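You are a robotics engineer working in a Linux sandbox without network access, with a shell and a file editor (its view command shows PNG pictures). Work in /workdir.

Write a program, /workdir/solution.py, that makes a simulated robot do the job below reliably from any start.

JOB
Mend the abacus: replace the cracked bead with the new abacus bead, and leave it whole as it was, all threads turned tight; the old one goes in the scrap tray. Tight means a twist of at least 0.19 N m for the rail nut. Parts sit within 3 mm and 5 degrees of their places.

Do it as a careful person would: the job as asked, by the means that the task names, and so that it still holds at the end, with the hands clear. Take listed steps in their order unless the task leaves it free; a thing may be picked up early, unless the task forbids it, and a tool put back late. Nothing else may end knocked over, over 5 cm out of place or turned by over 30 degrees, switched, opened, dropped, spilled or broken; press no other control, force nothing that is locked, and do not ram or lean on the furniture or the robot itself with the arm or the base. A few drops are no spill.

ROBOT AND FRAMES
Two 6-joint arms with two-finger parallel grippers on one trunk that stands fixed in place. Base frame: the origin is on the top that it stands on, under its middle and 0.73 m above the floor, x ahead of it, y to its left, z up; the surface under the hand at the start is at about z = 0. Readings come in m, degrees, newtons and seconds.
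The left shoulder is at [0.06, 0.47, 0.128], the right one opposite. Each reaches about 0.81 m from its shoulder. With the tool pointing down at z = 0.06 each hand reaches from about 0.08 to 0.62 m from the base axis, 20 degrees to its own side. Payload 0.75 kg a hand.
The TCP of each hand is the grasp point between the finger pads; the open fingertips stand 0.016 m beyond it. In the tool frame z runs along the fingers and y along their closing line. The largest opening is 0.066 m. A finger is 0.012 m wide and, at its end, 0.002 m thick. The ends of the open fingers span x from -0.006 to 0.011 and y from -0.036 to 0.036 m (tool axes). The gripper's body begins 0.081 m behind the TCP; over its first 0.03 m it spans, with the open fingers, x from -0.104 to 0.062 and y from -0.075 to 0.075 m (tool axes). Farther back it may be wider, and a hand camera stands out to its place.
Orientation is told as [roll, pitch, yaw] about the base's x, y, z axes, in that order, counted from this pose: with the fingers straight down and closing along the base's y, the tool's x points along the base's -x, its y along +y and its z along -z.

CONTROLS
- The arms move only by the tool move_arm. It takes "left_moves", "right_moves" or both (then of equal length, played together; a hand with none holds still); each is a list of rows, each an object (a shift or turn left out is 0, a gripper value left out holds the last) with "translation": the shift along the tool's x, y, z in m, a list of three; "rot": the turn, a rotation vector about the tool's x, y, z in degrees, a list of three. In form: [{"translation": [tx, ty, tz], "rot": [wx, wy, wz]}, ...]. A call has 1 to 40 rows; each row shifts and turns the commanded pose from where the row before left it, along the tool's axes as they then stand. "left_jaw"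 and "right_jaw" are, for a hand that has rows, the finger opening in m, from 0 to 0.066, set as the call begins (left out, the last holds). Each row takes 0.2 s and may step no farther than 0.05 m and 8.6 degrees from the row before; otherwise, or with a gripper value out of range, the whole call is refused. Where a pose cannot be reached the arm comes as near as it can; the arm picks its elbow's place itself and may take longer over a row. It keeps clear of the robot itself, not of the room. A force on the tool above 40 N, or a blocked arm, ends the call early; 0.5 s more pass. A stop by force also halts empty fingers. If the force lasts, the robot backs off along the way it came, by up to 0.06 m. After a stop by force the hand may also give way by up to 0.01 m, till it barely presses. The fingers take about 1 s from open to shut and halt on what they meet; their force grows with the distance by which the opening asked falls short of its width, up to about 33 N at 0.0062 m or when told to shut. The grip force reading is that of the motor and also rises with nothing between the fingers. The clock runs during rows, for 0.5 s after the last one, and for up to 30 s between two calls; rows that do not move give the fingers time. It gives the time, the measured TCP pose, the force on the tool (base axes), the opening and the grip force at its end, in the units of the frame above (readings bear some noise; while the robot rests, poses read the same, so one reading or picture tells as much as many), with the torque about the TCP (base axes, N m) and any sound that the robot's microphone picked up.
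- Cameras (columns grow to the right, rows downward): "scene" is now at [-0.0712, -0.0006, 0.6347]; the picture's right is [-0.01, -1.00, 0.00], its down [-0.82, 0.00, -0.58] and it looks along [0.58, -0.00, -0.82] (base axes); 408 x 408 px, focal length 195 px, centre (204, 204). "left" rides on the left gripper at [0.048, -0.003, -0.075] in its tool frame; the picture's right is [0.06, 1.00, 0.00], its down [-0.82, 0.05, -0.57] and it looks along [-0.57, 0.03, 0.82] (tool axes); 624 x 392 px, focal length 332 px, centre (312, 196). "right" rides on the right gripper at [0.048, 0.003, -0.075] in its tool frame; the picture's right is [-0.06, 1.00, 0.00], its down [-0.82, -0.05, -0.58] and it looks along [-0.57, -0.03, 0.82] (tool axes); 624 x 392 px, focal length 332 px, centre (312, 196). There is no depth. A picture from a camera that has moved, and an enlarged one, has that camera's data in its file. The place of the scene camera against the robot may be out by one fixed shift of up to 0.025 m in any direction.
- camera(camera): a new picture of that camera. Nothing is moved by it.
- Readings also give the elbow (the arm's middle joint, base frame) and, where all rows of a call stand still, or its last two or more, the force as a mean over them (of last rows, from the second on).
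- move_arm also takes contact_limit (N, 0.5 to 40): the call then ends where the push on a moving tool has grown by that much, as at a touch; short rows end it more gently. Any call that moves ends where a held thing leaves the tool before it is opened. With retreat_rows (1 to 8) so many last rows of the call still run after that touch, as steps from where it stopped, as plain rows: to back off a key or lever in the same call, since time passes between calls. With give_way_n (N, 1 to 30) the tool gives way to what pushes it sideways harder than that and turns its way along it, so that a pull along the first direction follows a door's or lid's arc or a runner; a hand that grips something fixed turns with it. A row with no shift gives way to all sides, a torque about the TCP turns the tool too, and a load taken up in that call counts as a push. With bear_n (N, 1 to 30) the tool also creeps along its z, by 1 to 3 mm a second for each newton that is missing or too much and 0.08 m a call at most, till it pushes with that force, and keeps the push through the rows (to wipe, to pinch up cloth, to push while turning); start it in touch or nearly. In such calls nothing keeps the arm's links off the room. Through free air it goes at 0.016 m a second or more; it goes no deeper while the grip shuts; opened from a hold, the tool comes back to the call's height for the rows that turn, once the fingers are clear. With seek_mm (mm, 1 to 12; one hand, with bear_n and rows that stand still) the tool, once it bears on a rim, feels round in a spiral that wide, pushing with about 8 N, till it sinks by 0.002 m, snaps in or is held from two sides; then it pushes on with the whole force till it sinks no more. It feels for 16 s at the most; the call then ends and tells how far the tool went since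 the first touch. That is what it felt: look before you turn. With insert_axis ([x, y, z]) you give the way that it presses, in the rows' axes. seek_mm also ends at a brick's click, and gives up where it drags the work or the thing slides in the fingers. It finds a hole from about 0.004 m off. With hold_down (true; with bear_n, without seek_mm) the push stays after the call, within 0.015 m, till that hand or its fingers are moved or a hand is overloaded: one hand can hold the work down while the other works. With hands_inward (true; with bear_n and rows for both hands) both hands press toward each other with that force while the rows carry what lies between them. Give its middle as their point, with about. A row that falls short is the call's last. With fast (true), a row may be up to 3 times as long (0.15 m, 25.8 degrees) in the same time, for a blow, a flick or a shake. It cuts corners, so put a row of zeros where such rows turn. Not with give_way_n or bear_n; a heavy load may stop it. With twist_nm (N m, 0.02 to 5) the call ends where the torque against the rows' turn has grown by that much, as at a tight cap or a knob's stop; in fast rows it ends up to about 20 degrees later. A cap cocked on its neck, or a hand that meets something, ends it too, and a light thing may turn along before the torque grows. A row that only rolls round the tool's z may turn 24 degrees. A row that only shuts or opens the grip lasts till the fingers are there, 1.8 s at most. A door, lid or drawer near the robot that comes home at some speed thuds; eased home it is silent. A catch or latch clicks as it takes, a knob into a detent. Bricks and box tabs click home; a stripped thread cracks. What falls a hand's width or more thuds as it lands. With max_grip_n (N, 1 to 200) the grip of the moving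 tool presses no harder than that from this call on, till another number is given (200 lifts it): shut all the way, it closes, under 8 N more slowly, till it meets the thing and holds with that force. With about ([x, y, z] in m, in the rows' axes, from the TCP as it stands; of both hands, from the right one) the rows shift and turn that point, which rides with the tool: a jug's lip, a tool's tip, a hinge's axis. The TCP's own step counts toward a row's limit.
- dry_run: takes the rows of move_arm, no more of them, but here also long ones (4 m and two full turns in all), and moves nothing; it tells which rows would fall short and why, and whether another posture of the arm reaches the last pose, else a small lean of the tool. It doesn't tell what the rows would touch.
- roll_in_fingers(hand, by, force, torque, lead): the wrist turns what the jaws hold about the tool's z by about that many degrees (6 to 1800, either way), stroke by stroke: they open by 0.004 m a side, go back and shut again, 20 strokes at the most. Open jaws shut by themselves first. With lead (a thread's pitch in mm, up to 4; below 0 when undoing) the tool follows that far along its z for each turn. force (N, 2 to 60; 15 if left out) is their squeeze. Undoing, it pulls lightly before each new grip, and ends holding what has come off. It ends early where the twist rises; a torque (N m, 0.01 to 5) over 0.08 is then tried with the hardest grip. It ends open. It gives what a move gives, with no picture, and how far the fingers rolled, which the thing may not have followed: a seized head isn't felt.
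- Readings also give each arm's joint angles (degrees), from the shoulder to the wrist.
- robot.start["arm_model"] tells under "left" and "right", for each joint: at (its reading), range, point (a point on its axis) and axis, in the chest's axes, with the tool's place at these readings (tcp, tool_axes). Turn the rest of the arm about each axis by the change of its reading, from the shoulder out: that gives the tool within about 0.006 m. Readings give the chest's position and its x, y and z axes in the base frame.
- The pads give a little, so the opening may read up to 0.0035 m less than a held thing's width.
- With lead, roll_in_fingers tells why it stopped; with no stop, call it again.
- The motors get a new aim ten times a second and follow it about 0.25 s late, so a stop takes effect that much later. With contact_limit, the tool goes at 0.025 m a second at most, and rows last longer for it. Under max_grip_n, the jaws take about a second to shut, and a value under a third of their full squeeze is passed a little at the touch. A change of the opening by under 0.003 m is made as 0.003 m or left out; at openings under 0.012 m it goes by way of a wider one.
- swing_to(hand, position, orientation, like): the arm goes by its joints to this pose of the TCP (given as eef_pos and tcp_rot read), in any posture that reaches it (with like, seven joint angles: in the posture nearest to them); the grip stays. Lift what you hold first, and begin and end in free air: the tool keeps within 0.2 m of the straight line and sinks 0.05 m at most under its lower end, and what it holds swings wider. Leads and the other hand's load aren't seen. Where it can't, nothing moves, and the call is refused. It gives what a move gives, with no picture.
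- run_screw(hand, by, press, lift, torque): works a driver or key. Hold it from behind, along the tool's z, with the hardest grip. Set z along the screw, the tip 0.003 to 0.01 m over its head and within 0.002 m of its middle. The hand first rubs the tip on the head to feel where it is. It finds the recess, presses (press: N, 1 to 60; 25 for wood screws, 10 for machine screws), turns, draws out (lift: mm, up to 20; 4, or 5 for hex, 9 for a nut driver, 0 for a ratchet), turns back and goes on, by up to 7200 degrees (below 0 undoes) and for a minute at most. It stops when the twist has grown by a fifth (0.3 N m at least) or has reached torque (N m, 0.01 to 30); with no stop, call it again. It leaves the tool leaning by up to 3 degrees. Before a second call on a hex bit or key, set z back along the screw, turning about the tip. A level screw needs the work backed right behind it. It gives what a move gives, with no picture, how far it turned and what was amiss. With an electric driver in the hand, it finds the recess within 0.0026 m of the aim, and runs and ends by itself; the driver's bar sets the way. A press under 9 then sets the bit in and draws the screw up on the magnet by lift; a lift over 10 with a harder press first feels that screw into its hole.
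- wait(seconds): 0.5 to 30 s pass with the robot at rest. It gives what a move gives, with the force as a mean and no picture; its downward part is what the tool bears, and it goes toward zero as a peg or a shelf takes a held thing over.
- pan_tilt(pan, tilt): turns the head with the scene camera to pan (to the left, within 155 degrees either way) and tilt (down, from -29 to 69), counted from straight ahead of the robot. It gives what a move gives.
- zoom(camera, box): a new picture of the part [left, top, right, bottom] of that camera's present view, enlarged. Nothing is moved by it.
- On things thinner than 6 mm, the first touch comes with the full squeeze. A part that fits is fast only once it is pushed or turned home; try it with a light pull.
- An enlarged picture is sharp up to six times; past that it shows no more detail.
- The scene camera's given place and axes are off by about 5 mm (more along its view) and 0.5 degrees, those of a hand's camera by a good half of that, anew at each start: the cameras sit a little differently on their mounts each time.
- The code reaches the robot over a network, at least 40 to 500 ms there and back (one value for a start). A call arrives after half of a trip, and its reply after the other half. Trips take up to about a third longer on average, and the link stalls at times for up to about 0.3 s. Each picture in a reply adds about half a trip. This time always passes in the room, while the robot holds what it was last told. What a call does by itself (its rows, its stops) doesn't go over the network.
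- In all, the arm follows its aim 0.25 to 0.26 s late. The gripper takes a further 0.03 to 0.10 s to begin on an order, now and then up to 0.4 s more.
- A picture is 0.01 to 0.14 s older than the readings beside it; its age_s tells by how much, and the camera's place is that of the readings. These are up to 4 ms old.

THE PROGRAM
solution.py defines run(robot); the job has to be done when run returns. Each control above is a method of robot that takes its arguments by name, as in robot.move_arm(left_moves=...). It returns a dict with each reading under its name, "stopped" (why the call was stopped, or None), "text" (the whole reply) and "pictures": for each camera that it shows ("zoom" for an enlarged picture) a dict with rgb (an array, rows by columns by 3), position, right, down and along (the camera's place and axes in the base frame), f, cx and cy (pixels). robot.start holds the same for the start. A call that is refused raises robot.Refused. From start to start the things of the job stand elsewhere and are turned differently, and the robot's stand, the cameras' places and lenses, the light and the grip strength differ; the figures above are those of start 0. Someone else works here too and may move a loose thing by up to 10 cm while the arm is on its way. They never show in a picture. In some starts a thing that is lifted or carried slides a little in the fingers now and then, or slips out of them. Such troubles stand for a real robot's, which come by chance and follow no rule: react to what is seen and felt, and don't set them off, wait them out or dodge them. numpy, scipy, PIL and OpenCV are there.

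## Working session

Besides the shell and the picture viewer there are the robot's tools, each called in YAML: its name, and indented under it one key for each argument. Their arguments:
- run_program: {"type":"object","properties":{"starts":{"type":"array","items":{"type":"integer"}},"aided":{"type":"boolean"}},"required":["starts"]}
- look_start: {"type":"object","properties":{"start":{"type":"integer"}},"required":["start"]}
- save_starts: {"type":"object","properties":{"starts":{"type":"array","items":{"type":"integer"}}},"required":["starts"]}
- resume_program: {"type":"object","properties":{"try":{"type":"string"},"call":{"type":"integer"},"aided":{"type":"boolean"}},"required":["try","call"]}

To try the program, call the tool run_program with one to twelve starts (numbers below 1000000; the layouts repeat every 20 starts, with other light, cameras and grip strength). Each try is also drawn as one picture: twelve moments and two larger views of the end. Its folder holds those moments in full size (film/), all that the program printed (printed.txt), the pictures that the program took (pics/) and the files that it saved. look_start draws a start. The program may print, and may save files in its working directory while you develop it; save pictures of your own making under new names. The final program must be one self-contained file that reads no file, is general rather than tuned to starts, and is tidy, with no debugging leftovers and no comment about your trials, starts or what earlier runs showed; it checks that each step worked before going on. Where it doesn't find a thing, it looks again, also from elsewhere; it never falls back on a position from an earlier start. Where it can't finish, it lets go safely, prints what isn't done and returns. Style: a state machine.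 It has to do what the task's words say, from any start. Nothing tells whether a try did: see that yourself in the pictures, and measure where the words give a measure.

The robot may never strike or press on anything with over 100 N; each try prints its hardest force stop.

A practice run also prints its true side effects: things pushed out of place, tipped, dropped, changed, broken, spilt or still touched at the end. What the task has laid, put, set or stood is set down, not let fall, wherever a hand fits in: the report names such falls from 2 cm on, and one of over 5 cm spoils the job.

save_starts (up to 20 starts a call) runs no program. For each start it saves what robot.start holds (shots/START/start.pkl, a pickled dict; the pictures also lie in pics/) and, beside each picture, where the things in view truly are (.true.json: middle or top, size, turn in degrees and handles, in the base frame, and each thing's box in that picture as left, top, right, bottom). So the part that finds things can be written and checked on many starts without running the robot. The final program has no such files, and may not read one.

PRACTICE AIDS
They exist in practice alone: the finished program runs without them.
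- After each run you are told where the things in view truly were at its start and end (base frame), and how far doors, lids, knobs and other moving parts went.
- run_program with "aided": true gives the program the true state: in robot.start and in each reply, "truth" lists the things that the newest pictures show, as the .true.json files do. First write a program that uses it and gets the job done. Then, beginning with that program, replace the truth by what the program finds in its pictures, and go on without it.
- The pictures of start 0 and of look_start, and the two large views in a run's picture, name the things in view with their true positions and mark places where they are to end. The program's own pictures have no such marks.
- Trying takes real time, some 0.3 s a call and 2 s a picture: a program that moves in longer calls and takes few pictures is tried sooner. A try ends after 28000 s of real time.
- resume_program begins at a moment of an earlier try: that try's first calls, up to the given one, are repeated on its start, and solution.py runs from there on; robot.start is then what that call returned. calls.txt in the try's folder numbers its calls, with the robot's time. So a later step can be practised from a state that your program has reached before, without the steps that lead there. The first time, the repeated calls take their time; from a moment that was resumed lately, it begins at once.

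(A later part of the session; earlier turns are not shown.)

run_program:
  starts: [80,81,82,83,84,85,86,87,88,91,92,93]
  aided: true

```text
start 80: the program ran to its end; ended at 1347 s after 833 calls; force stops 0; side effects: none; picture: runs/022_start80/film.png
truly, at the start (base frame, m): abacus bead middle [0.338, 0.168, 0.033], turned -90.0 degrees; abacus bead middle [0.338, 0.134, 0.033], turned -90.0 degrees; abacus bead middle [0.338, 0.1, 0.033], turned -90.0 degrees; abacus bead middle [0.338, 0.066, 0.033], turned -90.0 degrees; abacus bead middle [0.338, 0.032, 0.033], turned -90.0 degrees; abacus beam middle [0.338, 0.1, 0.059], turned -90.0 degrees; abacus bead middle [0.338, 0.168, 0.074], turned -90.0 degrees; abacus bead middle [0.338, 0.168, 0.091], turned -90.0 degrees; abacus bead middle [0.338, 0.168, 0.108], turned -90.0 degrees; abacus bead middle [0.338, 0.168, 0.125], turned -90.0 degrees; abacus bead middle [0.338, 0.134, 0.074], turned -90.0 degrees; abacus bead middle [0.338, 0.134, 0.091], turned -90.0 degrees; abacus bead middle [0.338, 0.134, 0.108], turned -90.0 degrees; abacus bead middle [0.338, 0.134, 0.125], turned -90.0 degrees; abacus bead middle [0.338, 0.1, 0.074], turned -90.0 degrees; abacus bead middle [0.196, -0.002, 0.009], turned 164.0 degrees
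truly, at the end (base frame, m): abacus bead middle [0.339, 0.168, 0.033], turned -90.0 degrees; abacus bead middle [0.338, 0.134, 0.033], turned -90.0 degrees; abacus bead middle [0.338, 0.099, 0.033], turned -90.0 degrees; abacus bead middle [0.338, 0.065, 0.033], turned -90.0 degrees; abacus bead middle [0.338, 0.031, 0.033], turned -90.0 degrees; abacus beam middle [0.338, 0.1, 0.059], turned -90.0 degrees; abacus bead middle [0.338, 0.168, 0.074], turned -90.0 degrees; abacus bead middle [0.338, 0.168, 0.091], turned -90.0 degrees; abacus bead middle [0.338, 0.168, 0.108], turned -90.0 degrees; abacus bead middle [0.338, 0.168, 0.125], turned -90.0 degrees; abacus bead middle [0.338, 0.134, 0.074], turned -90.0 degrees; abacus bead middle [0.338, 0.134, 0.091], turned -90.0 degrees; abacus bead middle [0.338, 0.134, 0.108], turned -90.0 degrees; abacus bead middle [0.338, 0.134, 0.125], turned -90.0 degrees; abacus bead middle [0.338, 0.1, 0.074], turned -90.0 degrees; abacus bead middle [0.533, 0.105, 0.009], turned -71.0 degrees
FAIL 561 there were too many attempts with the new bead
The abacus is mended, its nuts are tight, and the cracked bead is in the scrap tray.
t 1346 drops 8 stops 2

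start 81: the program ran to its end; ended at 1268 s after 846 calls; force stops 0; side effects: none; picture: runs/022_start81/film.png
truly, at the start (base frame, m): abacus bead middle [0.338, 0.168, 0.033], turned -90.0 degrees; abacus bead middle [0.338, 0.134, 0.033], turned -90.0 degrees; abacus bead middle [0.338, 0.1, 0.033], turned -90.0 degrees; abacus bead middle [0.338, 0.066, 0.033], turned -90.0 degrees; abacus bead middle [0.338, 0.032, 0.033], turned -90.0 degrees; abacus beam middle [0.338, 0.1, 0.059], turned -90.0 degrees; abacus bead middle [0.338, 0.168, 0.074], turned -90.0 degrees; abacus bead middle [0.338, 0.168, 0.091], turned -90.0 degrees; abacus bead middle [0.338, 0.168, 0.108], turned -90.0 degrees; abacus bead middle [0.338, 0.168, 0.125], turned -90.0 degrees; abacus bead middle [0.338, 0.134, 0.074], turned -90.0 degrees; abacus bead middle [0.338, 0.134, 0.091], turned -90.0 degrees; abacus bead middle [0.338, 0.134, 0.108], turned -90.0 degrees; abacus bead middle [0.338, 0.134, 0.125], turned -90.0 degrees; abacus bead middle [0.338, 0.1, 0.074], turned -90.0 degrees; abacus bead middle [0.197, 0.057, 0.009], turned 133.0 degrees
truly, at the end (base frame, m): abacus bead middle [0.338, 0.169, 0.033], turned -90.0 degrees; abacus bead middle [0.338, 0.134, 0.033], turned -90.0 degrees; abacus bead middle [0.338, 0.1, 0.033], turned -90.0 degrees; abacus bead middle [0.338, 0.066, 0.033], turned -90.0 degrees; abacus bead middle [0.338, 0.033, 0.033], turned -90.0 degrees; abacus beam middle [0.338, 0.1, 0.059], turned -90.0 degrees; abacus bead middle [0.338, 0.168, 0.074], turned -90.0 degrees; abacus bead middle [0.338, 0.168, 0.091], turned -90.0 degrees; abacus bead middle [0.338, 0.168, 0.108], turned -90.0 degrees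; abacus bead middle [0.338, 0.168, 0.125], turned -90.0 degrees; abacus bead middle [0.338, 0.134, 0.074], turned -90.0 degrees; abacus bead middle [0.338, 0.134, 0.091], turned -90.0 degrees; abacus bead middle [0.338, 0.134, 0.108], turned -90.0 degrees; abacus bead middle [0.338, 0.134, 0.125], turned -90.0 degrees; abacus bead middle [0.338, 0.1, 0.074], turned -90.0 degrees; abacus bead middle [0.338, 0.1, 0.091], turned 65.0 degrees
The abacus is mended, its nuts are tight, and the cracked bead is in the scrap tray.
t 1268 drops 8 stops 0

start 82: the program ran to its end; ended at 1000 s after 519 calls; force stops 0; side effects: none; picture: runs/022_start82/film.png
truly, at the start (base frame, m): abacus bead middle [0.338, 0.168, 0.033], turned -90.0 degrees; abacus bead middle [0.338, 0.134, 0.033], turned -90.0 degrees; abacus bead middle [0.338, 0.1, 0.033], turned -90.0 degrees; abacus bead middle [0.338, 0.066, 0.033], turned -90.0 degrees; abacus bead middle [0.338, 0.032, 0.033], turned -90.0 degrees; abacus beam middle [0.338, 0.1, 0.059], turned -90.0 degrees; abacus bead middle [0.338, 0.168, 0.074], turned -90.0 degrees; abacus bead middle [0.338, 0.168, 0.091], turned -90.0 degrees; abacus bead middle [0.338, 0.168, 0.108], turned -90.0 degrees; abacus bead middle [0.338, 0.168, 0.125], turned -90.0 degrees; abacus bead middle [0.338, 0.134, 0.074], turned -90.0 degrees; abacus bead middle [0.338, 0.134, 0.091], turned -90.0 degrees; abacus bead middle [0.338, 0.134, 0.108], turned -90.0 degrees; abacus bead middle [0.338, 0.134, 0.125], turned -90.0 degrees; abacus bead middle [0.338, 0.1, 0.074], turned -90.0 degrees; abacus bead middle [0.141, 0.07, 0.009], turned -133.0 degrees
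truly, at the end (base frame, m): abacus bead middle [0.338, 0.168, 0.033], turned -90.0 degrees; abacus bead middle [0.338, 0.134, 0.033], turned -90.0 degrees; abacus bead middle [0.338, 0.1, 0.033], turned -90.0 degrees; abacus bead middle [0.338, 0.066, 0.033], turned -90.0 degrees; abacus bead middle [0.338, 0.032, 0.033], turned -90.0 degrees; abacus beam middle [0.338, 0.1, 0.059], turned -90.0 degrees; abacus bead middle [0.338, 0.168, 0.074], turned -90.0 degrees; abacus bead middle [0.338, 0.168, 0.091], turned -90.0 degrees; abacus bead middle [0.338, 0.168, 0.108], turned -90.0 degrees; abacus bead middle [0.338, 0.168, 0.125], turned -90.0 degrees; abacus bead middle [0.338, 0.134, 0.074], turned -90.0 degrees; abacus bead middle [0.338, 0.134, 0.091], turned -90.0 degrees; abacus bead middle [0.338, 0.134, 0.108], turned -90.0 degrees; abacus bead middle [0.338, 0.134, 0.125], turned -90.0 degrees; abacus bead middle [0.338, 0.1, 0.074], turned -90.0 degrees; abacus bead middle [0.43, 0.164, 0.009], turned -6.0 degrees
FAIL 697 there were too many attempts with the new bead
FAIL 993 the rail was not found within reach
Not done: the rail was not found within reach; the rail is not in its place; the near rail nut is not in its place; the far rail nut is not in its place.
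t 1000 drops 2 stops 3

start 83: the program ran to its end; ended at 681 s after 416 calls; force stops 0; side effects: none; picture: runs/022_start83/film.png
truly, at the start (base frame, m): abacus beam middle [0.188, 0.15, 0.059], turned -90.0 degrees; abacus bead middle [0.264, 0.007, 0.009], turned 92.0 degrees; abacus rail middle [0.188, 0.15, 0.156], turned -90.0 degrees; rail nut middle [0.188, 0.246, 0.17], turned -90.0 degrees; rail nut middle [0.188, 0.054, 0.17], turned -90.0 degrees; soroban scrap top [0.255, -0.092, 0.004], turned 166.0 degrees; abacus frame middle [0.188, 0.15, 0.091], turned -90.0 degrees; leaflet middle [0.51, 0.445, 0.133], turned -84.0 degrees; polish tin middle [0.538, -0.37, 0.013], turned -90.0 degrees
truly, at the end (base frame, m): abacus beam middle [0.188, 0.151, 0.059], turned -90.0 degrees; abacus bead middle [0.188, 0.219, 0.125], turned -90.0 degrees; abacus bead middle [0.188, 0.185, 0.125], turned -90.0 degrees; abacus bead middle [0.188, 0.151, 0.108], turned -108.0 degrees; abacus bead middle [0.188, 0.117, 0.125], turned -90.0 degrees; abacus bead middle [0.188, 0.083, 0.125], turned -90.0 degrees; abacus rail middle [0.319, 0.118, 0.018], turned -64.0 degrees; cracked bead middle [0.259, -0.097, 0.013], turned -103.0 degrees; soroban scrap top [0.255, -0.092, 0.004], turned 166.0 degrees; leaflet middle [0.51, 0.445, 0.133], turned -84.0 degrees; abacus frame middle [0.188, 0.15, 0.091], turned -90.0 degrees; polish tin middle [0.538, -0.37, 0.013], turned -90.0 degrees
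FAIL 438 there were too many attempts with the new bead
FAIL 675 the rail was not found within reach
Not done: the rail was not found within reach; the rail is not in its place; the near rail nut is not in its place; the far rail nut is not in its place.
t 681 drops 2 stops 0

start 84: the program ran to its end; ended at 1486 s after 864 calls; force stops 0; side effects: none; picture: runs/022_start84/film.png
truly, at the start (base frame, m): abacus beam middle [0.288, 0.0, 0.059], turned -90.0 degrees; abacus bead middle [0.288, 0.068, 0.125], turned -90.0 degrees; abacus bead middle [0.288, 0.034, 0.125], turned -90.0 degrees; abacus bead middle [0.13, -0.023, 0.009], turned -77.0 degrees; abacus bead middle [0.288, 0.0, 0.125], turned -90.0 degrees; abacus bead middle [0.288, -0.034, 0.091], turned -90.0 degrees; abacus bead middle [0.288, -0.034, 0.125], turned -90.0 degrees; abacus bead middle [0.288, -0.068, 0.091], turned -90.0 degrees; abacus bead middle [0.288, -0.068, 0.108], turned -90.0 degrees; abacus bead middle [0.288, -0.068, 0.125], turned -90.0 degrees; abacus rail middle [0.288, 0.0, 0.156], turned -90.0 degrees; rail nut middle [0.288, 0.096, 0.17], turned -90.0 degrees; rail nut middle [0.288, -0.096, 0.17], turned -90.0 degrees; soroban scrap top [0.38, -0.186, 0.004], turned 13.0 degrees; abacus frame middle [0.288, 0.0, 0.091], turned -90.0 degrees; scrap tray middle [0.38, -0.186, 0.013], turned 13.0 degrees
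truly, at the end (base frame, m): abacus bead middle [0.288, 0.069, 0.033], turned -90.0 degrees; abacus bead middle [0.288, 0.035, 0.033], turned -90.0 degrees; abacus bead middle [0.288, 0.001, 0.033], turned -90.0 degrees; abacus bead middle [0.288, -0.034, 0.033], turned -90.0 degrees; abacus bead middle [0.288, -0.068, 0.033], turned -90.0 degrees; abacus beam middle [0.288, 0.0, 0.059], turned -90.0 degrees; abacus bead middle [0.288, 0.068, 0.074], turned -90.0 degrees; abacus bead middle [0.288, 0.068, 0.091], turned -90.0 degrees; abacus bead middle [0.288, 0.068, 0.108], turned -90.0 degrees; abacus bead middle [0.288, 0.068, 0.125], turned -90.0 degrees; abacus bead middle [0.288, 0.034, 0.074], turned -90.0 degrees; abacus bead middle [0.288, 0.034, 0.091], turned -90.0 degrees; abacus bead middle [0.288, 0.034, 0.108], turned -90.0 degrees; abacus bead middle [0.288, 0.035, 0.125], turned -90.0 degrees; abacus bead middle [0.288, 0.0, 0.074], turned -90.0 degrees; abacus bead middle [0.288, 0.001, 0.091], turned -142.0 degrees
FAIL 1475 the far rail nut was not found within reach
The abacus is mended, its nuts are tight, and the cracked bead is in the scrap tray.
t 1486 drops 8 stops 1

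start 85: the program ran to its end; ended at 1238 s after 793 calls; force stops 0; side effects: none; picture: runs/022_start85/film.png
truly, at the start (base frame, m): abacus beam middle [0.338, 0.15, 0.059], turned -90.0 degrees; abacus bead middle [0.338, 0.218, 0.125], turned -90.0 degrees; abacus bead middle [0.248, 0.188, 0.009], turned -62.0 degrees; abacus bead middle [0.338, 0.116, 0.125], turned -90.0 degrees; abacus bead middle [0.338, 0.082, 0.125], turned -90.0 degrees; abacus rail middle [0.338, 0.15, 0.156], turned -90.0 degrees; rail nut middle [0.338, 0.246, 0.17], turned -90.0 degrees; rail nut middle [0.338, 0.054, 0.17], turned -90.0 degrees; soroban scrap top [0.242, -0.063, 0.004], turned 160.0 degrees; leaflet middle [0.623, 0.459, 0.133], turned -84.0 degrees; abacus frame middle [0.338, 0.15, 0.091], turned -90.0 degrees
truly, at the end (base frame, m): abacus bead middle [0.338, 0.218, 0.033], turned -90.0 degrees; abacus bead middle [0.338, 0.184, 0.033], turned -90.0 degrees; abacus bead middle [0.338, 0.15, 0.033], turned -90.0 degrees; abacus bead middle [0.338, 0.116, 0.033], turned -90.0 degrees; abacus bead middle [0.338, 0.082, 0.033], turned -90.0 degrees; abacus beam middle [0.338, 0.15, 0.059], turned -90.0 degrees; abacus bead middle [0.338, 0.218, 0.074], turned -90.0 degrees; abacus bead middle [0.338, 0.218, 0.091], turned -90.0 degrees; abacus bead middle [0.338, 0.218, 0.108], turned -90.0 degrees; abacus bead middle [0.338, 0.218, 0.125], turned -90.0 degrees; abacus bead middle [0.338, 0.184, 0.074], turned -90.0 degrees; abacus bead middle [0.338, 0.184, 0.091], turned -90.0 degrees; abacus bead middle [0.338, 0.184, 0.108], turned -90.0 degrees; abacus bead middle [0.338, 0.184, 0.125], turned -90.0 degrees; abacus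 bead middle [0.339, 0.15, 0.074], turned -88.0 degrees; abacus bead middle [0.176, 0.119, 0.009], turned -7.0 degrees
FAIL 484 there were too many attempts with the new bead
FAIL 1017 the near rail nut was not found within reach
FAIL 1230 the far rail nut was not found within reach
The abacus is mended, its nuts are tight, and the cracked bead is in the scrap tray.
t 1238 drops 7 stops 0

start 86: the program ran to its end; ended at 948 s after 488 calls; force stops 0; side effects: none; picture: runs/022_start86/film.png
truly, at the start (base frame, m): abacus beam middle [0.238, 0.1, 0.059], turned -90.0 degrees; abacus bead middle [0.328, 0.257, 0.009], turned 106.0 degrees; abacus rail middle [0.238, 0.1, 0.156], turned -90.0 degrees; rail nut middle [0.238, 0.196, 0.17], turned -90.0 degrees; rail nut middle [0.238, 0.004, 0.17], turned -90.0 degrees; soroban scrap top [0.274, -0.142, 0.004], turned -155.0 degrees; leaflet middle [0.499, 0.278, 0.133], turned -98.0 degrees; abacus frame middle [0.238, 0.1, 0.091], turned -90.0 degrees; polish tin middle [0.588, -0.42, 0.013], turned -90.0 degrees
truly, at the end (base frame, m): abacus bead middle [0.238, 0.168, 0.033], turned -90.0 degrees; abacus bead middle [0.238, 0.134, 0.033], turned -90.0 degrees; abacus bead middle [0.238, 0.1, 0.033], turned -90.0 degrees; abacus bead middle [0.238, 0.066, 0.033], turned -90.0 degrees; abacus bead middle [0.238, 0.032, 0.033], turned -90.0 degrees; abacus beam middle [0.238, 0.1, 0.059], turned -90.0 degrees; abacus bead middle [0.238, 0.168, 0.074], turned -90.0 degrees; abacus bead middle [0.238, 0.168, 0.091], turned -90.0 degrees; abacus bead middle [0.238, 0.168, 0.108], turned -90.0 degrees; abacus bead middle [0.238, 0.168, 0.125], turned -90.0 degrees; abacus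 bead middle [0.238, 0.134, 0.074], turned -90.0 degrees; abacus bead middle [0.238, 0.134, 0.091], turned -90.0 degrees; abacus bead middle [0.238, 0.134, 0.108], turned -90.0 degrees; abacus bead middle [0.238, 0.134, 0.125], turned -90.0 degrees; abacus bead middle [0.238, 0.1, 0.074], turned -90.0 degrees; abacus bead middle [0.238, 0.1, 0.091], turned 115.0 degrees
FAIL 693 the new bead was not found within reach
FAIL 944 the rail was not found within reach
Not done: the rail was not found within reach; the rail is not in its place; the near rail nut is not in its place; the far rail nut is not in its place.
t 948 drops 2 stops 0

start 87: the program ran to its end; ended at 1517 s after 906 calls; force stops 0; side effects: none; picture: runs/022_start87/film.png
truly, at the start (base frame, m): abacus bead middle [0.338, 0.168, 0.033], turned -90.0 degrees; abacus bead middle [0.338, 0.134, 0.033], turned -90.0 degrees; abacus bead middle [0.338, 0.1, 0.033], turned -90.0 degrees; abacus bead middle [0.338, 0.066, 0.033], turned -90.0 degrees; abacus bead middle [0.338, 0.032, 0.033], turned -90.0 degrees; abacus beam middle [0.338, 0.1, 0.059], turned -90.0 degrees; abacus bead middle [0.338, 0.168, 0.074], turned -90.0 degrees; abacus bead middle [0.338, 0.168, 0.091], turned -90.0 degrees; abacus bead middle [0.338, 0.168, 0.108], turned -90.0 degrees; abacus bead middle [0.338, 0.168, 0.125], turned -90.0 degrees; abacus bead middle [0.338, 0.134, 0.074], turned -90.0 degrees; abacus bead middle [0.338, 0.134, 0.091], turned -90.0 degrees; abacus bead middle [0.338, 0.134, 0.108], turned -90.0 degrees; abacus bead middle [0.338, 0.134, 0.125], turned -90.0 degrees; abacus bead middle [0.338, 0.1, 0.074], turned -90.0 degrees; abacus bead middle [0.434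, -0.113, 0.009], turned -146.0 degrees
truly, at the end (base frame, m): abacus bead middle [0.338, 0.169, 0.033], turned -90.0 degrees; abacus bead middle [0.338, 0.135, 0.033], turned -90.0 degrees; abacus bead middle [0.338, 0.101, 0.033], turned -90.0 degrees; abacus bead middle [0.338, 0.067, 0.033], turned -90.0 degrees; abacus bead middle [0.338, 0.032, 0.033], turned -91.0 degrees; abacus beam middle [0.338, 0.101, 0.059], turned -90.0 degrees; abacus bead middle [0.338, 0.169, 0.074], turned -90.0 degrees; abacus bead middle [0.338, 0.169, 0.091], turned -90.0 degrees; abacus bead middle [0.338, 0.169, 0.108], turned -90.0 degrees; abacus bead middle [0.338, 0.169, 0.125], turned -90.0 degrees; abacus bead middle [0.338, 0.135, 0.074], turned -90.0 degrees; abacus bead middle [0.338, 0.135, 0.091], turned -90.0 degrees; abacus bead middle [0.338, 0.135, 0.108], turned -90.0 degrees; abacus bead middle [0.338, 0.135, 0.125], turned -90.0 degrees; abacus bead middle [0.338, 0.101, 0.074], turned -90.0 degrees; abacus bead middle [0.338, 0.1, 0.091], turned 49.0 degrees
The abacus is mended, its nuts are tight, and the cracked bead is in the scrap tray.
t 1517 drops 6 stops 1

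start 88: the program ran to its end; ended at 841 s after 428 calls; force stops 0; side effects: none; picture: runs/022_start88/film.png
truly, at the start (base frame, m): abacus beam middle [0.238, 0.1, 0.059], turned -90.0 degrees; abacus bead middle [0.305, -0.064, 0.009], turned -145.0 degrees; abacus rail middle [0.238, 0.1, 0.156], turned -90.0 degrees; rail nut middle [0.238, 0.196, 0.17], turned -90.0 degrees; rail nut middle [0.238, 0.004, 0.17], turned -90.0 degrees; soroban scrap top [0.126, -0.12, 0.004], turned 146.0 degrees; leaflet middle [0.483, 0.392, 0.133], turned -86.0 degrees; abacus frame middle [0.238, 0.1, 0.091], turned -90.0 degrees; scrap tray middle [0.126, -0.12, 0.013], turned 146.0 degrees
truly, at the end (base frame, m): abacus beam middle [0.238, 0.1, 0.059], turned -90.0 degrees; abacus bead middle [0.238, 0.167, 0.125], turned -90.0 degrees; abacus bead middle [0.238, 0.133, 0.125], turned -90.0 degrees; abacus bead middle [0.396, -0.049, 0.009], turned 19.0 degrees; abacus bead middle [0.238, 0.1, 0.108], turned -62.0 degrees; abacus bead middle [0.238, 0.065, 0.125], turned -90.0 degrees; abacus bead middle [0.238, 0.032, 0.125], turned -90.0 degrees; abacus rail middle [0.118, 0.162, 0.007], turned -57.0 degrees; rail nut middle [0.26, 0.319, 0.008], turned 27.0 degrees; cracked bead middle [0.13, -0.127, 0.013], turned -35.0 degrees; soroban scrap top [0.126, -0.121, 0.004], turned 146.0 degrees; leaflet middle [0.483, 0.392, 0.133], turned -86.0 degrees; abacus frame middle [0.238, 0.1, 0.091], turned -90.0 degrees; scrap tray middle [0.126, -0.121, 0.013], turned 146.0 degrees
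FAIL 588 there were too many attempts with the new bead
FAIL 836 the rail was not found within reach
Not done: the rail was not found within reach; the rail is not in its place; the near rail nut is not in its place; the far rail nut is not in its place.
t 841 drops 2 stops 0

start 91: the program ran to its end; ended at 1351 s after 686 calls; force stops 0; side effects: none; picture: runs/022_start91/film.png
truly, at the start (base frame, m): abacus bead middle [0.288, 0.168, 0.033], turned -90.0 degrees; abacus bead middle [0.288, 0.134, 0.033], turned -90.0 degrees; abacus bead middle [0.288, 0.1, 0.033], turned -90.0 degrees; abacus bead middle [0.288, 0.032, 0.033], turned -90.0 degrees; abacus beam middle [0.288, 0.1, 0.059], turned -90.0 degrees; abacus bead middle [0.288, 0.168, 0.074], turned -90.0 degrees; abacus bead middle [0.288, 0.168, 0.091], turned -90.0 degrees; abacus bead middle [0.288, 0.168, 0.108], turned -90.0 degrees; abacus bead middle [0.288, 0.168, 0.125], turned -90.0 degrees; abacus bead middle [0.288, 0.134, 0.074], turned -90.0 degrees; abacus bead middle [0.288, 0.134, 0.091], turned -90.0 degrees; abacus bead middle [0.288, 0.134, 0.108], turned -90.0 degrees; abacus bead middle [0.288, 0.134, 0.125], turned -90.0 degrees; abacus bead middle [0.288, 0.1, 0.074], turned -90.0 degrees; abacus bead middle [0.192, 0.119, 0.009], turned -20.0 degrees; abacus bead middle [0.288, 0.1, 0.108], turned -90.0 degrees
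truly, at the end (base frame, m): abacus bead middle [0.288, 0.168, 0.033], turned -90.0 degrees; abacus bead middle [0.288, 0.134, 0.033], turned -90.0 degrees; abacus bead middle [0.288, 0.1, 0.033], turned -90.0 degrees; abacus bead middle [0.288, 0.066, 0.033], turned -90.0 degrees; abacus bead middle [0.288, 0.032, 0.033], turned -90.0 degrees; abacus beam middle [0.288, 0.1, 0.059], turned -90.0 degrees; abacus bead middle [0.288, 0.168, 0.074], turned -90.0 degrees; abacus bead middle [0.288, 0.168, 0.091], turned -90.0 degrees; abacus bead middle [0.288, 0.168, 0.108], turned -90.0 degrees; abacus bead middle [0.288, 0.168, 0.125], turned -90.0 degrees; abacus bead middle [0.288, 0.134, 0.074], turned -90.0 degrees; abacus bead middle [0.288, 0.134, 0.091], turned -90.0 degrees; abacus bead middle [0.288, 0.134, 0.108], turned -90.0 degrees; abacus bead middle [0.288, 0.133, 0.125], turned -90.0 degrees; abacus bead middle [0.288, 0.1, 0.074], turned -90.0 degrees; abacus bead middle [0.03, -0.258, 0.013], turned 90.0 degrees
FAIL 568 there were too many attempts with the new bead
FAIL 1341 the far rail nut was not found within reach
The abacus is mended, its nuts are tight, and the cracked bead is in the scrap tray.
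t 1351 drops 6 stops 0

start 92: the program ran to its end; ended at 1504 s after 916 calls; force stops 0; side effects: none; picture: runs/022_start92/film.png
truly, at the start (base frame, m): abacus beam middle [0.238, 0.05, 0.059], turned -90.0 degrees; abacus bead middle [0.238, 0.118, 0.125], turned -90.0 degrees; abacus bead middle [0.238, 0.084, 0.125], turned -90.0 degrees; abacus bead middle [0.14, -0.198, 0.009], turned -6.0 degrees; abacus bead middle [0.238, 0.05, 0.125], turned -90.0 degrees; abacus bead middle [0.238, 0.016, 0.125], turned -90.0 degrees; abacus bead middle [0.238, -0.018, 0.125], turned -90.0 degrees; abacus rail middle [0.238, 0.05, 0.156], turned -90.0 degrees; rail nut middle [0.238, 0.146, 0.17], turned -90.0 degrees; rail nut middle [0.238, -0.046, 0.17], turned -90.0 degrees; soroban scrap top [0.302, -0.162, 0.004], turned -74.0 degrees; abacus frame middle [0.238, 0.05, 0.091], turned -90.0 degrees; scrap tray middle [0.302, -0.162, 0.013], turned -74.0 degrees; leaflet middle [0.546, 0.211, 0.133], turned -87.0 degrees
truly, at the end (base frame, m): abacus bead middle [0.238, 0.118, 0.033], turned -90.0 degrees; abacus bead middle [0.238, 0.083, 0.033], turned -90.0 degrees; abacus bead middle [0.238, 0.049, 0.033], turned -90.0 degrees; abacus bead middle [0.238, 0.015, 0.033], turned -90.0 degrees; abacus bead middle [0.238, -0.019, 0.033], turned -90.0 degrees; abacus beam middle [0.238, 0.05, 0.059], turned -90.0 degrees; abacus bead middle [0.238, 0.117, 0.074], turned -90.0 degrees; abacus bead middle [0.238, 0.117, 0.091], turned -90.0 degrees; abacus bead middle [0.239, 0.117, 0.108], turned -90.0 degrees; abacus bead middle [0.239, 0.117, 0.125], turned -90.0 degrees; abacus bead middle [0.238, 0.083, 0.074], turned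 -90.0 degrees; abacus bead middle [0.238, 0.083, 0.091], turned -90.0 degrees; abacus bead middle [0.238, 0.083, 0.108], turned -90.0 degrees; abacus bead middle [0.238, 0.083, 0.125], turned -90.0 degrees; abacus bead middle [0.239, 0.049, 0.074], turned -90.0 degrees; abacus bead middle [0.238, 0.049, 0.091], turned 23.0 degrees
The abacus is mended, its nuts are tight, and the cracked bead is in the scrap tray.
t 1504 drops 5 stops 3

start 93: the program ran to its end; ended at 1421 s after 774 calls; force stops 0; side effects: none; picture: runs/022_start93/film.png
truly, at the start (base frame, m): abacus bead middle [0.288, 0.218, 0.033], turned -90.0 degrees; abacus bead middle [0.288, 0.184, 0.033], turned -90.0 degrees; abacus bead middle [0.288, 0.15, 0.033], turned -90.0 degrees; abacus bead middle [0.288, 0.116, 0.033], turned -90.0 degrees; abacus bead middle [0.288, 0.082, 0.033], turned -90.0 degrees; abacus beam middle [0.288, 0.15, 0.059], turned -90.0 degrees; abacus bead middle [0.288, 0.218, 0.125], turned -90.0 degrees; abacus bead middle [0.288, 0.184, 0.074], turned -90.0 degrees; abacus bead middle [0.288, 0.184, 0.125], turned -90.0 degrees; abacus bead middle [0.288, 0.15, 0.074], turned -90.0 degrees; abacus bead middle [0.265, -0.086, 0.009], turned -96.0 degrees; abacus bead middle [0.288, 0.15, 0.108], turned -90.0 degrees; abacus bead middle [0.288, 0.15, 0.125], turned -90.0 degrees; abacus bead middle [0.288, 0.116, 0.074], turned -90.0 degrees; abacus bead middle [0.288, 0.116, 0.091], turned -90.0 degrees; abacus bead middle [0.288, 0.116, 0.108], turned -90.0 degrees
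truly, at the end (base frame, m): abacus bead middle [0.288, 0.219, 0.033], turned -90.0 degrees; abacus bead middle [0.288, 0.184, 0.033], turned -90.0 degrees; abacus bead middle [0.288, 0.15, 0.033], turned -90.0 degrees; abacus bead middle [0.287, 0.116, 0.033], turned -90.0 degrees; abacus bead middle [0.287, 0.082, 0.033], turned -90.0 degrees; abacus beam middle [0.288, 0.15, 0.059], turned -90.0 degrees; abacus bead middle [0.288, 0.218, 0.074], turned -90.0 degrees; abacus bead middle [0.288, 0.218, 0.091], turned -90.0 degrees; abacus bead middle [0.288, 0.218, 0.108], turned -90.0 degrees; abacus bead middle [0.288, 0.218, 0.125], turned -90.0 degrees; abacus bead middle [0.288, 0.184, 0.074], turned -90.0 degrees; abacus bead middle [0.288, 0.184, 0.091], turned -90.0 degrees; abacus bead middle [0.288, 0.184, 0.108], turned -90.0 degrees; abacus bead middle [0.288, 0.184, 0.125], turned -90.0 degrees; abacus bead middle [0.288, 0.15, 0.074], turned -92.0 degrees; abacus bead middle [0.288, 0.15, 0.091], turned -148.0 degrees
The abacus is mended, its nuts are tight, and the cracked bead is in the scrap tray.
t 1421 drops 7 stops 0
```

```bash
cd /workdir; for s in 80 82 83 85 88 91; do echo == $s; grep -A400 "DROP new bead" runs/022_start$s/log.txt | grep -v "  fit \|  like " | head -24 | cut -c1-170; done
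```

```text
== 80
 508.8 DROP new bead 14 17 [339.  90. 198.] abacus axes [ 14.   3. 198.]
 512.1 RECOVER new bead left
 517.5     line [336.  85. 244.] miss [-0.31  0.03  1.19] [-0.06  0.04 -0.17]
 518.3     set_aim [0. 0. 0. 0. 0. 0.]
 518.3 SEARCH new bead left
 522.7    travel left [386. 102. 173.] yaw 180 lean 17 top 240 miss [-2.15  0.1  -0.87]
 522.7       TRUTH [('acus bead', 533, 105, 9, 180)]
 522.7     sight True [336.37 103.14] 269.86
 522.7     on_abacus lying [341.06 103.25  70.65]
 522.7     scan v079 tray [ 318.53 -212.57] [('near rail nut', array([322.9, 320. ])), ('far rail nut', array([179.25, 165.54])), ('rail', array([181.06, 253.44])), ('bea
 522.7 PICK_UP new bead left
 522.7     grasp new bead {} [341.06 103.25  70.65] tilt -0 None
 522.7 LOOK_CLOSER new bead left
 522.7 MAKE_ROOM new bead left
 522.7 SEARCH new bead left
 525.4    travel left [387. 101. 173.] yaw 180 lean 17 top 173 miss [ 0.04 -0.34  2.09]
 525.4     sight True [336.48 103.2 ] 269.84
 525.4     on_abacus lying [341.07 103.22  70.38]
 525.4     scan v080 tray [ 318.53 -212.57] [('near rail nut', array([322.9, 320. ])), ('far rail nut', array([179.25, 165.54])), ('rail', array([181.06, 253.44])), ('bea
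 525.4 PICK_UP new bead left
 525.4     grasp new bead {} [341.07 103.22  70.38] tilt -0 None
 525.4 LOOK_CLOSER new bead left
 525.4 MAKE_ROOM new bead left
 525.4 SEARCH new bead left
== 82
 639.0 DROP new bead 12 18 [388. 144. 192.] abacus axes [-41.  58. 192.]
 642.2 RECOVER new bead left
 648.3     line [351. 105. 247.] miss [ 0.6  -1.63 -1.84] [-0.12  0.02  0.02]
 649.4     set_aim [ 0.    0.01 -0.04 -0.   -0.03 -0.  ]
 649.4 SEARCH new bead left
 654.1    travel left [379. 101. 172.] yaw 180 lean 17 top 247 miss [-1.73 -0.    3.62]
 654.1       TRUTH [('acus bead', 430, 164, 9, 0)]
 654.1     sight True [331.16 101.13] 270.54
 654.1     on_abacus lying [335.81 101.32  70.23]
 654.1     scan v089 tray [ 357.54 -205.64] [('near rail nut', array([323.48, 319.81])), ('far rail nut', array([455.  ,  62.65])), ('rail', array([195.35, 209.68])), ('b
 654.1 PICK_UP new bead left
 654.1     grasp new bead {} [335.81 101.32  70.23] tilt -0 None
 654.1 LOOK_CLOSER new bead left
 654.1 MAKE_ROOM new bead left
 654.1 SEARCH new bead left
 657.2    travel left [380. 100. 172.] yaw 180 lean 17 top 172 miss [-0.05 -0.8  -4.02]
 657.2     sight True [331.18 101.32] 270.45
 657.2     on_abacus lying [335.98 101.46  70.77]
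 657.2     scan v090 tray [ 357.54 -205.64] [('near rail nut', array([323.48, 319.81])), ('far rail nut', array([455.  ,  62.65])), ('rail', array([195.35, 209.68])), ('b
 657.2 PICK_UP new bead left
 657.2     grasp new bead {} [335.98 101.46  70.77] tilt -0 None
 657.2 LOOK_CLOSER new bead left
 657.2 MAKE_ROOM new bead left
 657.2 SEARCH new bead left
== 83
 390.6 DROP new bead 12 19 [232.  72. 195.] abacus axes [ 79.  36. 195.]
 393.1 RECOVER new bead left
 397.9     line [213. 103. 244.] miss [ 0.47 -1.81  1.85] [-0.58 -0.21  0.03]
 398.7     set_aim [0. 0. 0. 0. 0. 0.]
 398.7 SEARCH new bead left
 403.6    travel left [243. 146. 173.] yaw 180 lean 17 top 241 miss [-0.53 -0.75  0.32]
 403.6       TRUTH [('acus bead', 248, 204, 9, 0)]
 403.6     sight True [194.08 149.79] 271.05
 403.6     on_abacus lying [198.67 149.66  70.58]
 403.6     scan v071 tray [269.1  -95.53] [('near rail nut', array([323.62, 160.26])), ('far rail nut', array([372.06,  95.11])), ('rail', array([468.48, 111.73])), ('bea
 403.6 PICK_UP new bead left
 403.6     grasp new bead {} [198.67 149.66  70.58] tilt -0 None
 403.6 LOOK_CLOSER new bead left
 403.6 MAKE_ROOM new bead left
 403.6 SEARCH new bead left
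 406.0    travel left [244. 146. 173.] yaw 180 lean 17 top 173 miss [ 0.64 -0.27  1.11]
 406.0     sight True [194.22 149.63] 271.05
 406.0     on_abacus lying [198.81 149.44  70.57]
 406.0     scan v072 tray [269.1  -95.53] [('near rail nut', array([323.62, 160.26])), ('far rail nut', array([372.06,  95.11])), ('rail', array([468.48, 111.73])), ('bea
 406.0 PICK_UP new bead left
 406.0     grasp new bead {} [198.81 149.44  70.57] tilt -0 None
 406.0 LOOK_CLOSER new bead left
 406.0 MAKE_ROOM new bead left
 406.0 SEARCH new bead left
== 85
 436.7 DROP new bead 25 28 [324. 134. 199.] abacus axes [ 18.  -1. 199.]
 439.3 RECOVER new bead left
 444.0     line [325. 134. 244.] miss [ 1.06 -1.23  1.33] [-0.2 -0.2 -0.1]
 444.8     set_aim [0. 0. 0. 0. 0. 0.]
 444.8 SEARCH new bead left
 449.2    travel left [376. 148. 169.] yaw 180 lean 17 top 241 miss [-1.62  1.68  1.12]
 449.2       TRUTH [('acus bead', 181, 125, 9, 180)]
 449.2     sight True [325.23 151.31] 270.03
 449.2     on_abacus lying [330.09 151.37  70.19]
 449.2     scan v077 tray [245.57 -61.98] [('near rail nut', array([325.1 , 367.59])), ('far rail nut', array([166.21, 159.96])), ('rail', array([484.79, 146.37])), ('bea
 449.2 PICK_UP new bead left
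 449.2     grasp new bead {} [330.09 151.37  70.19] tilt -0 None
 449.2 LOOK_CLOSER new bead left
 449.2 MAKE_ROOM new bead left
 449.2 SEARCH new bead left
 451.8    travel left [376. 148. 169.] yaw 180 lean 17 top 169 miss [-0.66  1.04  0.78]
 451.8     sight True [325.34 151.34] 270.04
 451.8     on_abacus lying [330.2  151.35  70.2 ]
 451.8     scan v078 tray [245.57 -61.98] [('near rail nut', array([325.1 , 367.59])), ('far rail nut', array([166.21, 159.96])), ('rail', array([484.79, 146.37])), ('bea
 451.8 PICK_UP new bead left
 451.8     grasp new bead {} [330.2  151.35  70.2 ] tilt -0 None
 451.8 LOOK_CLOSER new bead left
 451.8 MAKE_ROOM new bead left
 451.8 SEARCH new bead left
== 88
 529.2 DROP new bead 14 18 [245.  58. 196.] abacus axes [ 41.   6. 196.]
 532.3 RECOVER new bead left
 538.3     line [238.  82. 247.] miss [ 0.17 -0.74 -1.4 ] [ 0.19  0.11 -0.04]
 539.4     set_aim [0. 0. 0. 0. 0. 0.]
 539.4 SEARCH new bead left
 544.1    travel left [293.  93. 175.] yaw 180 lean 17 top 246 miss [-1.03  0.43  2.47]
 544.1       TRUTH [('acus bead', 396, -49, 9, 180)]
 544.1     sight True [238.56  98.52] 270.01
 544.1     on_abacus lying [243.18  98.39  70.32]
 544.1     scan v078 tray [ 130.53 -127.11] [('near rail nut', array([259.41, 319.42])), ('far rail nut', array([388.13,  79.83])), ('rail', array([133.42, 239.55])), ('b
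 544.1 PICK_UP new bead left
 544.1     grasp new bead {} [243.18  98.39  70.32] tilt -0 None
 544.1 LOOK_CLOSER new bead left
 544.1 MAKE_ROOM new bead left
 544.1 SEARCH new bead left
 547.2    travel left [293.  93. 175.] yaw 180 lean 18 top 175 miss [0.2  0.47 2.29]
 547.2     sight True [238.65  98.56] 270.04
 547.2     on_abacus lying [243.33  98.46  70.31]
 547.2     scan v079 tray [ 130.53 -127.11] [('near rail nut', array([259.41, 319.42])), ('far rail nut', array([388.13,  79.83])), ('rail', array([133.42, 239.55])), ('b
 547.2 PICK_UP new bead left
 547.2     grasp new bead {} [243.33  98.46  70.31] tilt -0 None
 547.2 LOOK_CLOSER new bead left
 547.2 MAKE_ROOM new bead left
 547.2 SEARCH new bead left
== 91
 506.6 DROP new bead 18 24 [267.  96. 198.] abacus axes [  5. -18. 198.]
 509.9 RECOVER new bead left
 516.3     line [278.  85. 245.] miss [-0.46  1.48  1.59] [-0.1   0.02 -0.23]
 517.5     set_aim [-0.    0.   -0.01  0.   -0.01  0.  ]
 517.5 SEARCH new bead left
 522.0    travel left [336.  99. 175.] yaw 180 lean 17 top 241 miss [-1.24 -2.    1.8 ]
 522.0       TRUTH [('acus bead', 30, -258, 13, 90)]
 522.0     sight True [285.44 100.61] 270.18
 522.0     on_abacus lying [290.21 100.94  70.46]
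 522.0     scan v070 tray [ 264.13 -125.47] [('near rail nut', array([276.17, 318.53])), ('far rail nut', array([400.54,  78.96])), ('rail', array([147.68, 208.2 ])), ('b
 522.0 PICK_UP new bead left
 522.0     grasp new bead {} [290.21 100.94  70.46] tilt 0 None
 522.0 LOOK_CLOSER new bead left
 522.0 MAKE_ROOM new bead left
 522.0 SEARCH new bead left
 525.2    travel left [336.  99. 175.] yaw 180 lean 17 top 175 miss [-0.16 -0.98 -2.77]
 525.2     sight True [285.51 100.66] 270.19
 525.2     on_abacus lying [290.32 100.99  70.7 ]
 525.2     scan v071 tray [ 264.13 -125.47] [('near rail nut', array([276.17, 318.53])), ('far rail nut', array([400.54,  78.96])), ('rail', array([147.68, 208.2 ])), ('b
 525.2 PICK_UP new bead left
 525.2     grasp new bead {} [290.32 100.99  70.7 ] tilt -0 None
 525.2 LOOK_CLOSER new bead left
 525.2 MAKE_ROOM new bead left
 525.2 SEARCH new bead left
```

```bash
cd /workdir && f() { echo "== $1 $2"; grep -B0 -A900 "DROP $2" runs/022_start$1/log.txt | grep -E "DROP|TRUTH|lying|on_abacus|grasp|FAIL|STOP|MAKE_ROOM" | grep -v "scan v" | tail -${3:-200} | head -${4:-14} | cut -c1-170; }; f 82 rail; f 83 rail; f 86 rail; f 88 rail; f 86 "new bead" 200 14
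```

```text
== 82 rail
 830.8 DROP rail 7 10 [269. 133. 148.] abacus axes [-32. -62. 148.]
 844.9     on_abacus lost [297.89 100.14 190.67]
 852.8     on_abacus lost [297.89 100.14 190.67]
 867.0     grasp rail {} [258.3  131.34   0.  ] tilt 0 None
 873.7     lying True [254.9  139.61   0.  ] yaw -80.8 tilt 0
 873.7     grasp rail {} [254.9  139.61   0.  ] tilt 0 None
 873.7     grasp rail {'leeway': 0.03} [254.9  139.61   0.  ] tilt 0 None
 873.7 MAKE_ROOM rail left
 909.8       TRUTH [('acus rail', 262, 137, 7, 0)]
 993.0 FAIL the rail was not found within reach ('lost', array([254.9 , 139.61,   0.  ]), np.float64(0.0021674888772024365))
== 83 rail
 516.0 DROP rail 13 22 [327. 127. 194.] abacus axes [ 25. 133. 194.]
 525.9     grasp rail {} [329.12 115.85   0.  ] tilt 0 ('left', 'lean 0', array([ 2. ,  0. , 17.5]))
 529.1       TRUTH [('acus rail', 319, 118, 18, 10), ('rail nut', 314, 155, 9, 9)]
 529.1     lying False [329.12 115.85   0.  ] yaw -64.0 tilt 0
 532.6     grasp rail {} [331.03 108.83   0.  ] tilt 0 ('left', 'lean 20', array([-1.2 ,  0.  , 19.01]))
 536.0     lying False [331.03 108.83   0.  ] yaw -64.0 tilt 0
 543.3     grasp rail {} [ 493.3  -539.58    0.  ] tilt 0 None
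 558.0     lying False [ 493.3  -539.58    0.  ] yaw -0.0 tilt 0
 563.4     grasp rail {} [ 490.56 -540.35    0.  ] tilt 0 None
 568.8     lying False [ 490.56 -540.35    0.  ] yaw -0.0 tilt 0
 674.7 FAIL the rail was not found within reach ('lost', array([ 490.56, -540.35,    0.  ]), 0)
== 86 rail
 780.5 DROP rail 13 17 [190. 122. 199.] abacus axes [-24. -48. 199.]
 794.0     on_abacus lost [206.94  98.77 198.55]
 797.8     on_abacus lost [206.94  98.77 198.55]
 810.1     grasp rail {} [ 22.49 150.08   0.  ] tilt 0 None
 818.7     lying True [ 22.81 149.43   0.  ] yaw -83.1 tilt -0
 818.7     grasp rail {} [ 22.81 149.43   0.  ] tilt -0 None
 818.7     grasp rail {'leeway': 0.03} [ 22.81 149.43   0.  ] tilt -0 None
 818.7 MAKE_ROOM rail left
 842.2       TRUTH [('acus rail', 24, 152, 7, 180)]
 944.2 FAIL the rail was not found within reach ('lost', array([ 22.81, 149.43,   0.  ]), np.float64(-0.0026490264322882396))
== 88 rail
 689.6 DROP rail 12 17 [182. 146. 198.] abacus axes [-48. -57. 198.]
 703.5     on_abacus lost [207.5   97.65 199.92]
 711.4     on_abacus lost [207.5   97.65 199.92]
 716.2     grasp rail {} [115.43 163.25   0.  ] tilt 0 None
 723.7     lying True [118.08 162.4    0.  ] yaw -57.2 tilt 0
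 723.7     grasp rail {} [118.08 162.4    0.  ] tilt 0 None
 723.7     grasp rail {'leeway': 0.03} [118.08 162.4    0.  ] tilt 0 None
 723.7 MAKE_ROOM rail left
 780.8       TRUTH [('acus rail', 118, 162, 7, 0)]
 836.0 FAIL the rail was not found within reach ('lost', array([118.08, 162.4 ,   0.  ]), np.float64(0.0015351710950642827))
== 86 new bead
 508.6 DROP new bead 9 32 [319. 493. 200.] abacus axes [-395.   81.  200.]
 520.7       TRUTH [('acus bead', 95, 688, 11, 42)]
 539.9     grasp new bead {} [611. 396.   0.] tilt 0 None
 539.9 MAKE_ROOM new bead left
 559.2     grasp new bead {} [564.77  65.7    0.  ] tilt 0 None
 577.4     lying False [564.77  65.7    0.  ] yaw -0.0 tilt 0
 693.4 FAIL the new bead was not found within reach ('lost', array([564.77,  65.7 ,   0.  ]), 0)
 693.4     grasp bead {} [290.65 447.25   0.  ] tilt 0 ('left', 'lean 2', array([-1.5 ,  0.86, 17.56]))
 699.6     lying True [289.82 448.39   0.  ] yaw -89.8 tilt -0
 702.0     lying True [289.94 448.67   0.  ] yaw -89.8 tilt 0
 729.6     grasp bead {} [291.01 382.24   0.  ] tilt 0 ('left', 'lean 2', array([ 1.67,  0.45, 17.56]))
 734.9     lying True [291.45 382.47   0.  ] yaw -90.3 tilt 0
 737.2     lying True [291.12 382.4    0.  ] yaw -90.3 tilt 0
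 764.0     grasp rail {} [129.39 238.43   0.  ] tilt 0 ('left', 'lean 0', array([ 2. ,  0. , 17.5]))
```

```bash
cd /workdir && g() { echo "== $1"; awk -v a=$2 -v b=$3 '$1>=a && $1<=b' runs/022_start$1/log.txt | grep -E "DROP|TRUTH|lying|on_abacus|grasp|FAIL|STOP|MAKE_ROOM" | grep -v "scan v" | cut -c1-170 | awk '/DROP/{n=0; s=""} {if(n++<14) s=s"\n"$0} END{print s}'; }; g 84 1100 1480; g 85 700 1018; g 85 1020 1231; g 91 1000 1342
```

```text
== 84

1236.4 DROP far rail nut 16 20 [ 261. -104.  196.] abacus axes [106. -24. 196.]
1246.1     on_abacus lost [272.36 -92.65 198.45]
1252.7     on_abacus lost [272.36 -92.65 198.45]
1368.0     on_abacus lost [272.36 -92.65 198.45]
1374.4     on_abacus lost [272.36 -92.65 198.45]
1475.2 FAIL the far rail nut was not found within reach ('lost', array([272.36, -92.65, 198.45]), np.float64(0.010408670323992444))
== 85

 879.9 DROP near rail nut 33 48 [311. 281. 195.] abacus axes [-129.  -15.  195.]
 891.2     on_abacus lost [313.55 274.21 194.28]
 898.2     on_abacus lost [313.55 274.21 194.28]
 943.7       TRUTH [('rail nut', 185, 581, 12, 90)]
1017.0 FAIL the near rail nut was not found within reach ('lost', array([313.55, 274.21, 194.28]), np.float64(0.00653585860905738))
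1017.0     grasp far rail nut {} [166.21 159.96   0.  ] tilt -0 ('left', 'lean 0', array([ 0.52, -1.93, 17.52]))
== 85

1063.4 DROP far rail nut 12 23 [238. 113. 195.] abacus axes [ 41. -94. 195.]
1084.2       TRUTH [('rail nut', 313, 131, 20, 90)]
1129.2     grasp far rail nut {} [307.39 137.     7.7 ] tilt 0 None
1132.5     lying True [307.53 135.39   7.72] yaw 1.5 tilt 90
1132.5     grasp far rail nut {} [307.53 135.39   7.72] tilt 90 None
1132.5     grasp far rail nut {'leeway': 0.03} [307.53 135.39   7.72] tilt 90 None
1132.5 MAKE_ROOM far rail nut left
1229.5 FAIL the far rail nut was not found within reach ('lost', array([307.53, 135.39,   7.72]), np.float64(1.570521281187034))
== 91

1181.4 DROP far rail nut 21 24 [269.   3. 198.] abacus axes [ 96. -16. 198.]
1197.3     on_abacus lost [270.74   2.57 196.57]
1200.3     on_abacus lost [270.74   2.57 196.57]
1203.7     grasp far rail nut {} [217.86   1.31   0.  ] tilt 0 None
1206.0     lying True [217.85   1.65   0.  ] yaw 180.0 tilt 180
1206.0     grasp far rail nut {} [217.85   1.65   0.  ] tilt 180 None
1206.0     grasp far rail nut {'leeway': 0.03} [217.85   1.65   0.  ] tilt 180 None
1206.0 MAKE_ROOM far rail nut left
1341.2 FAIL the far rail nut was not found within reach ('lost', array([217.85,   1.65,   0.  ]), np.float64(3.1414621506763862))
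```

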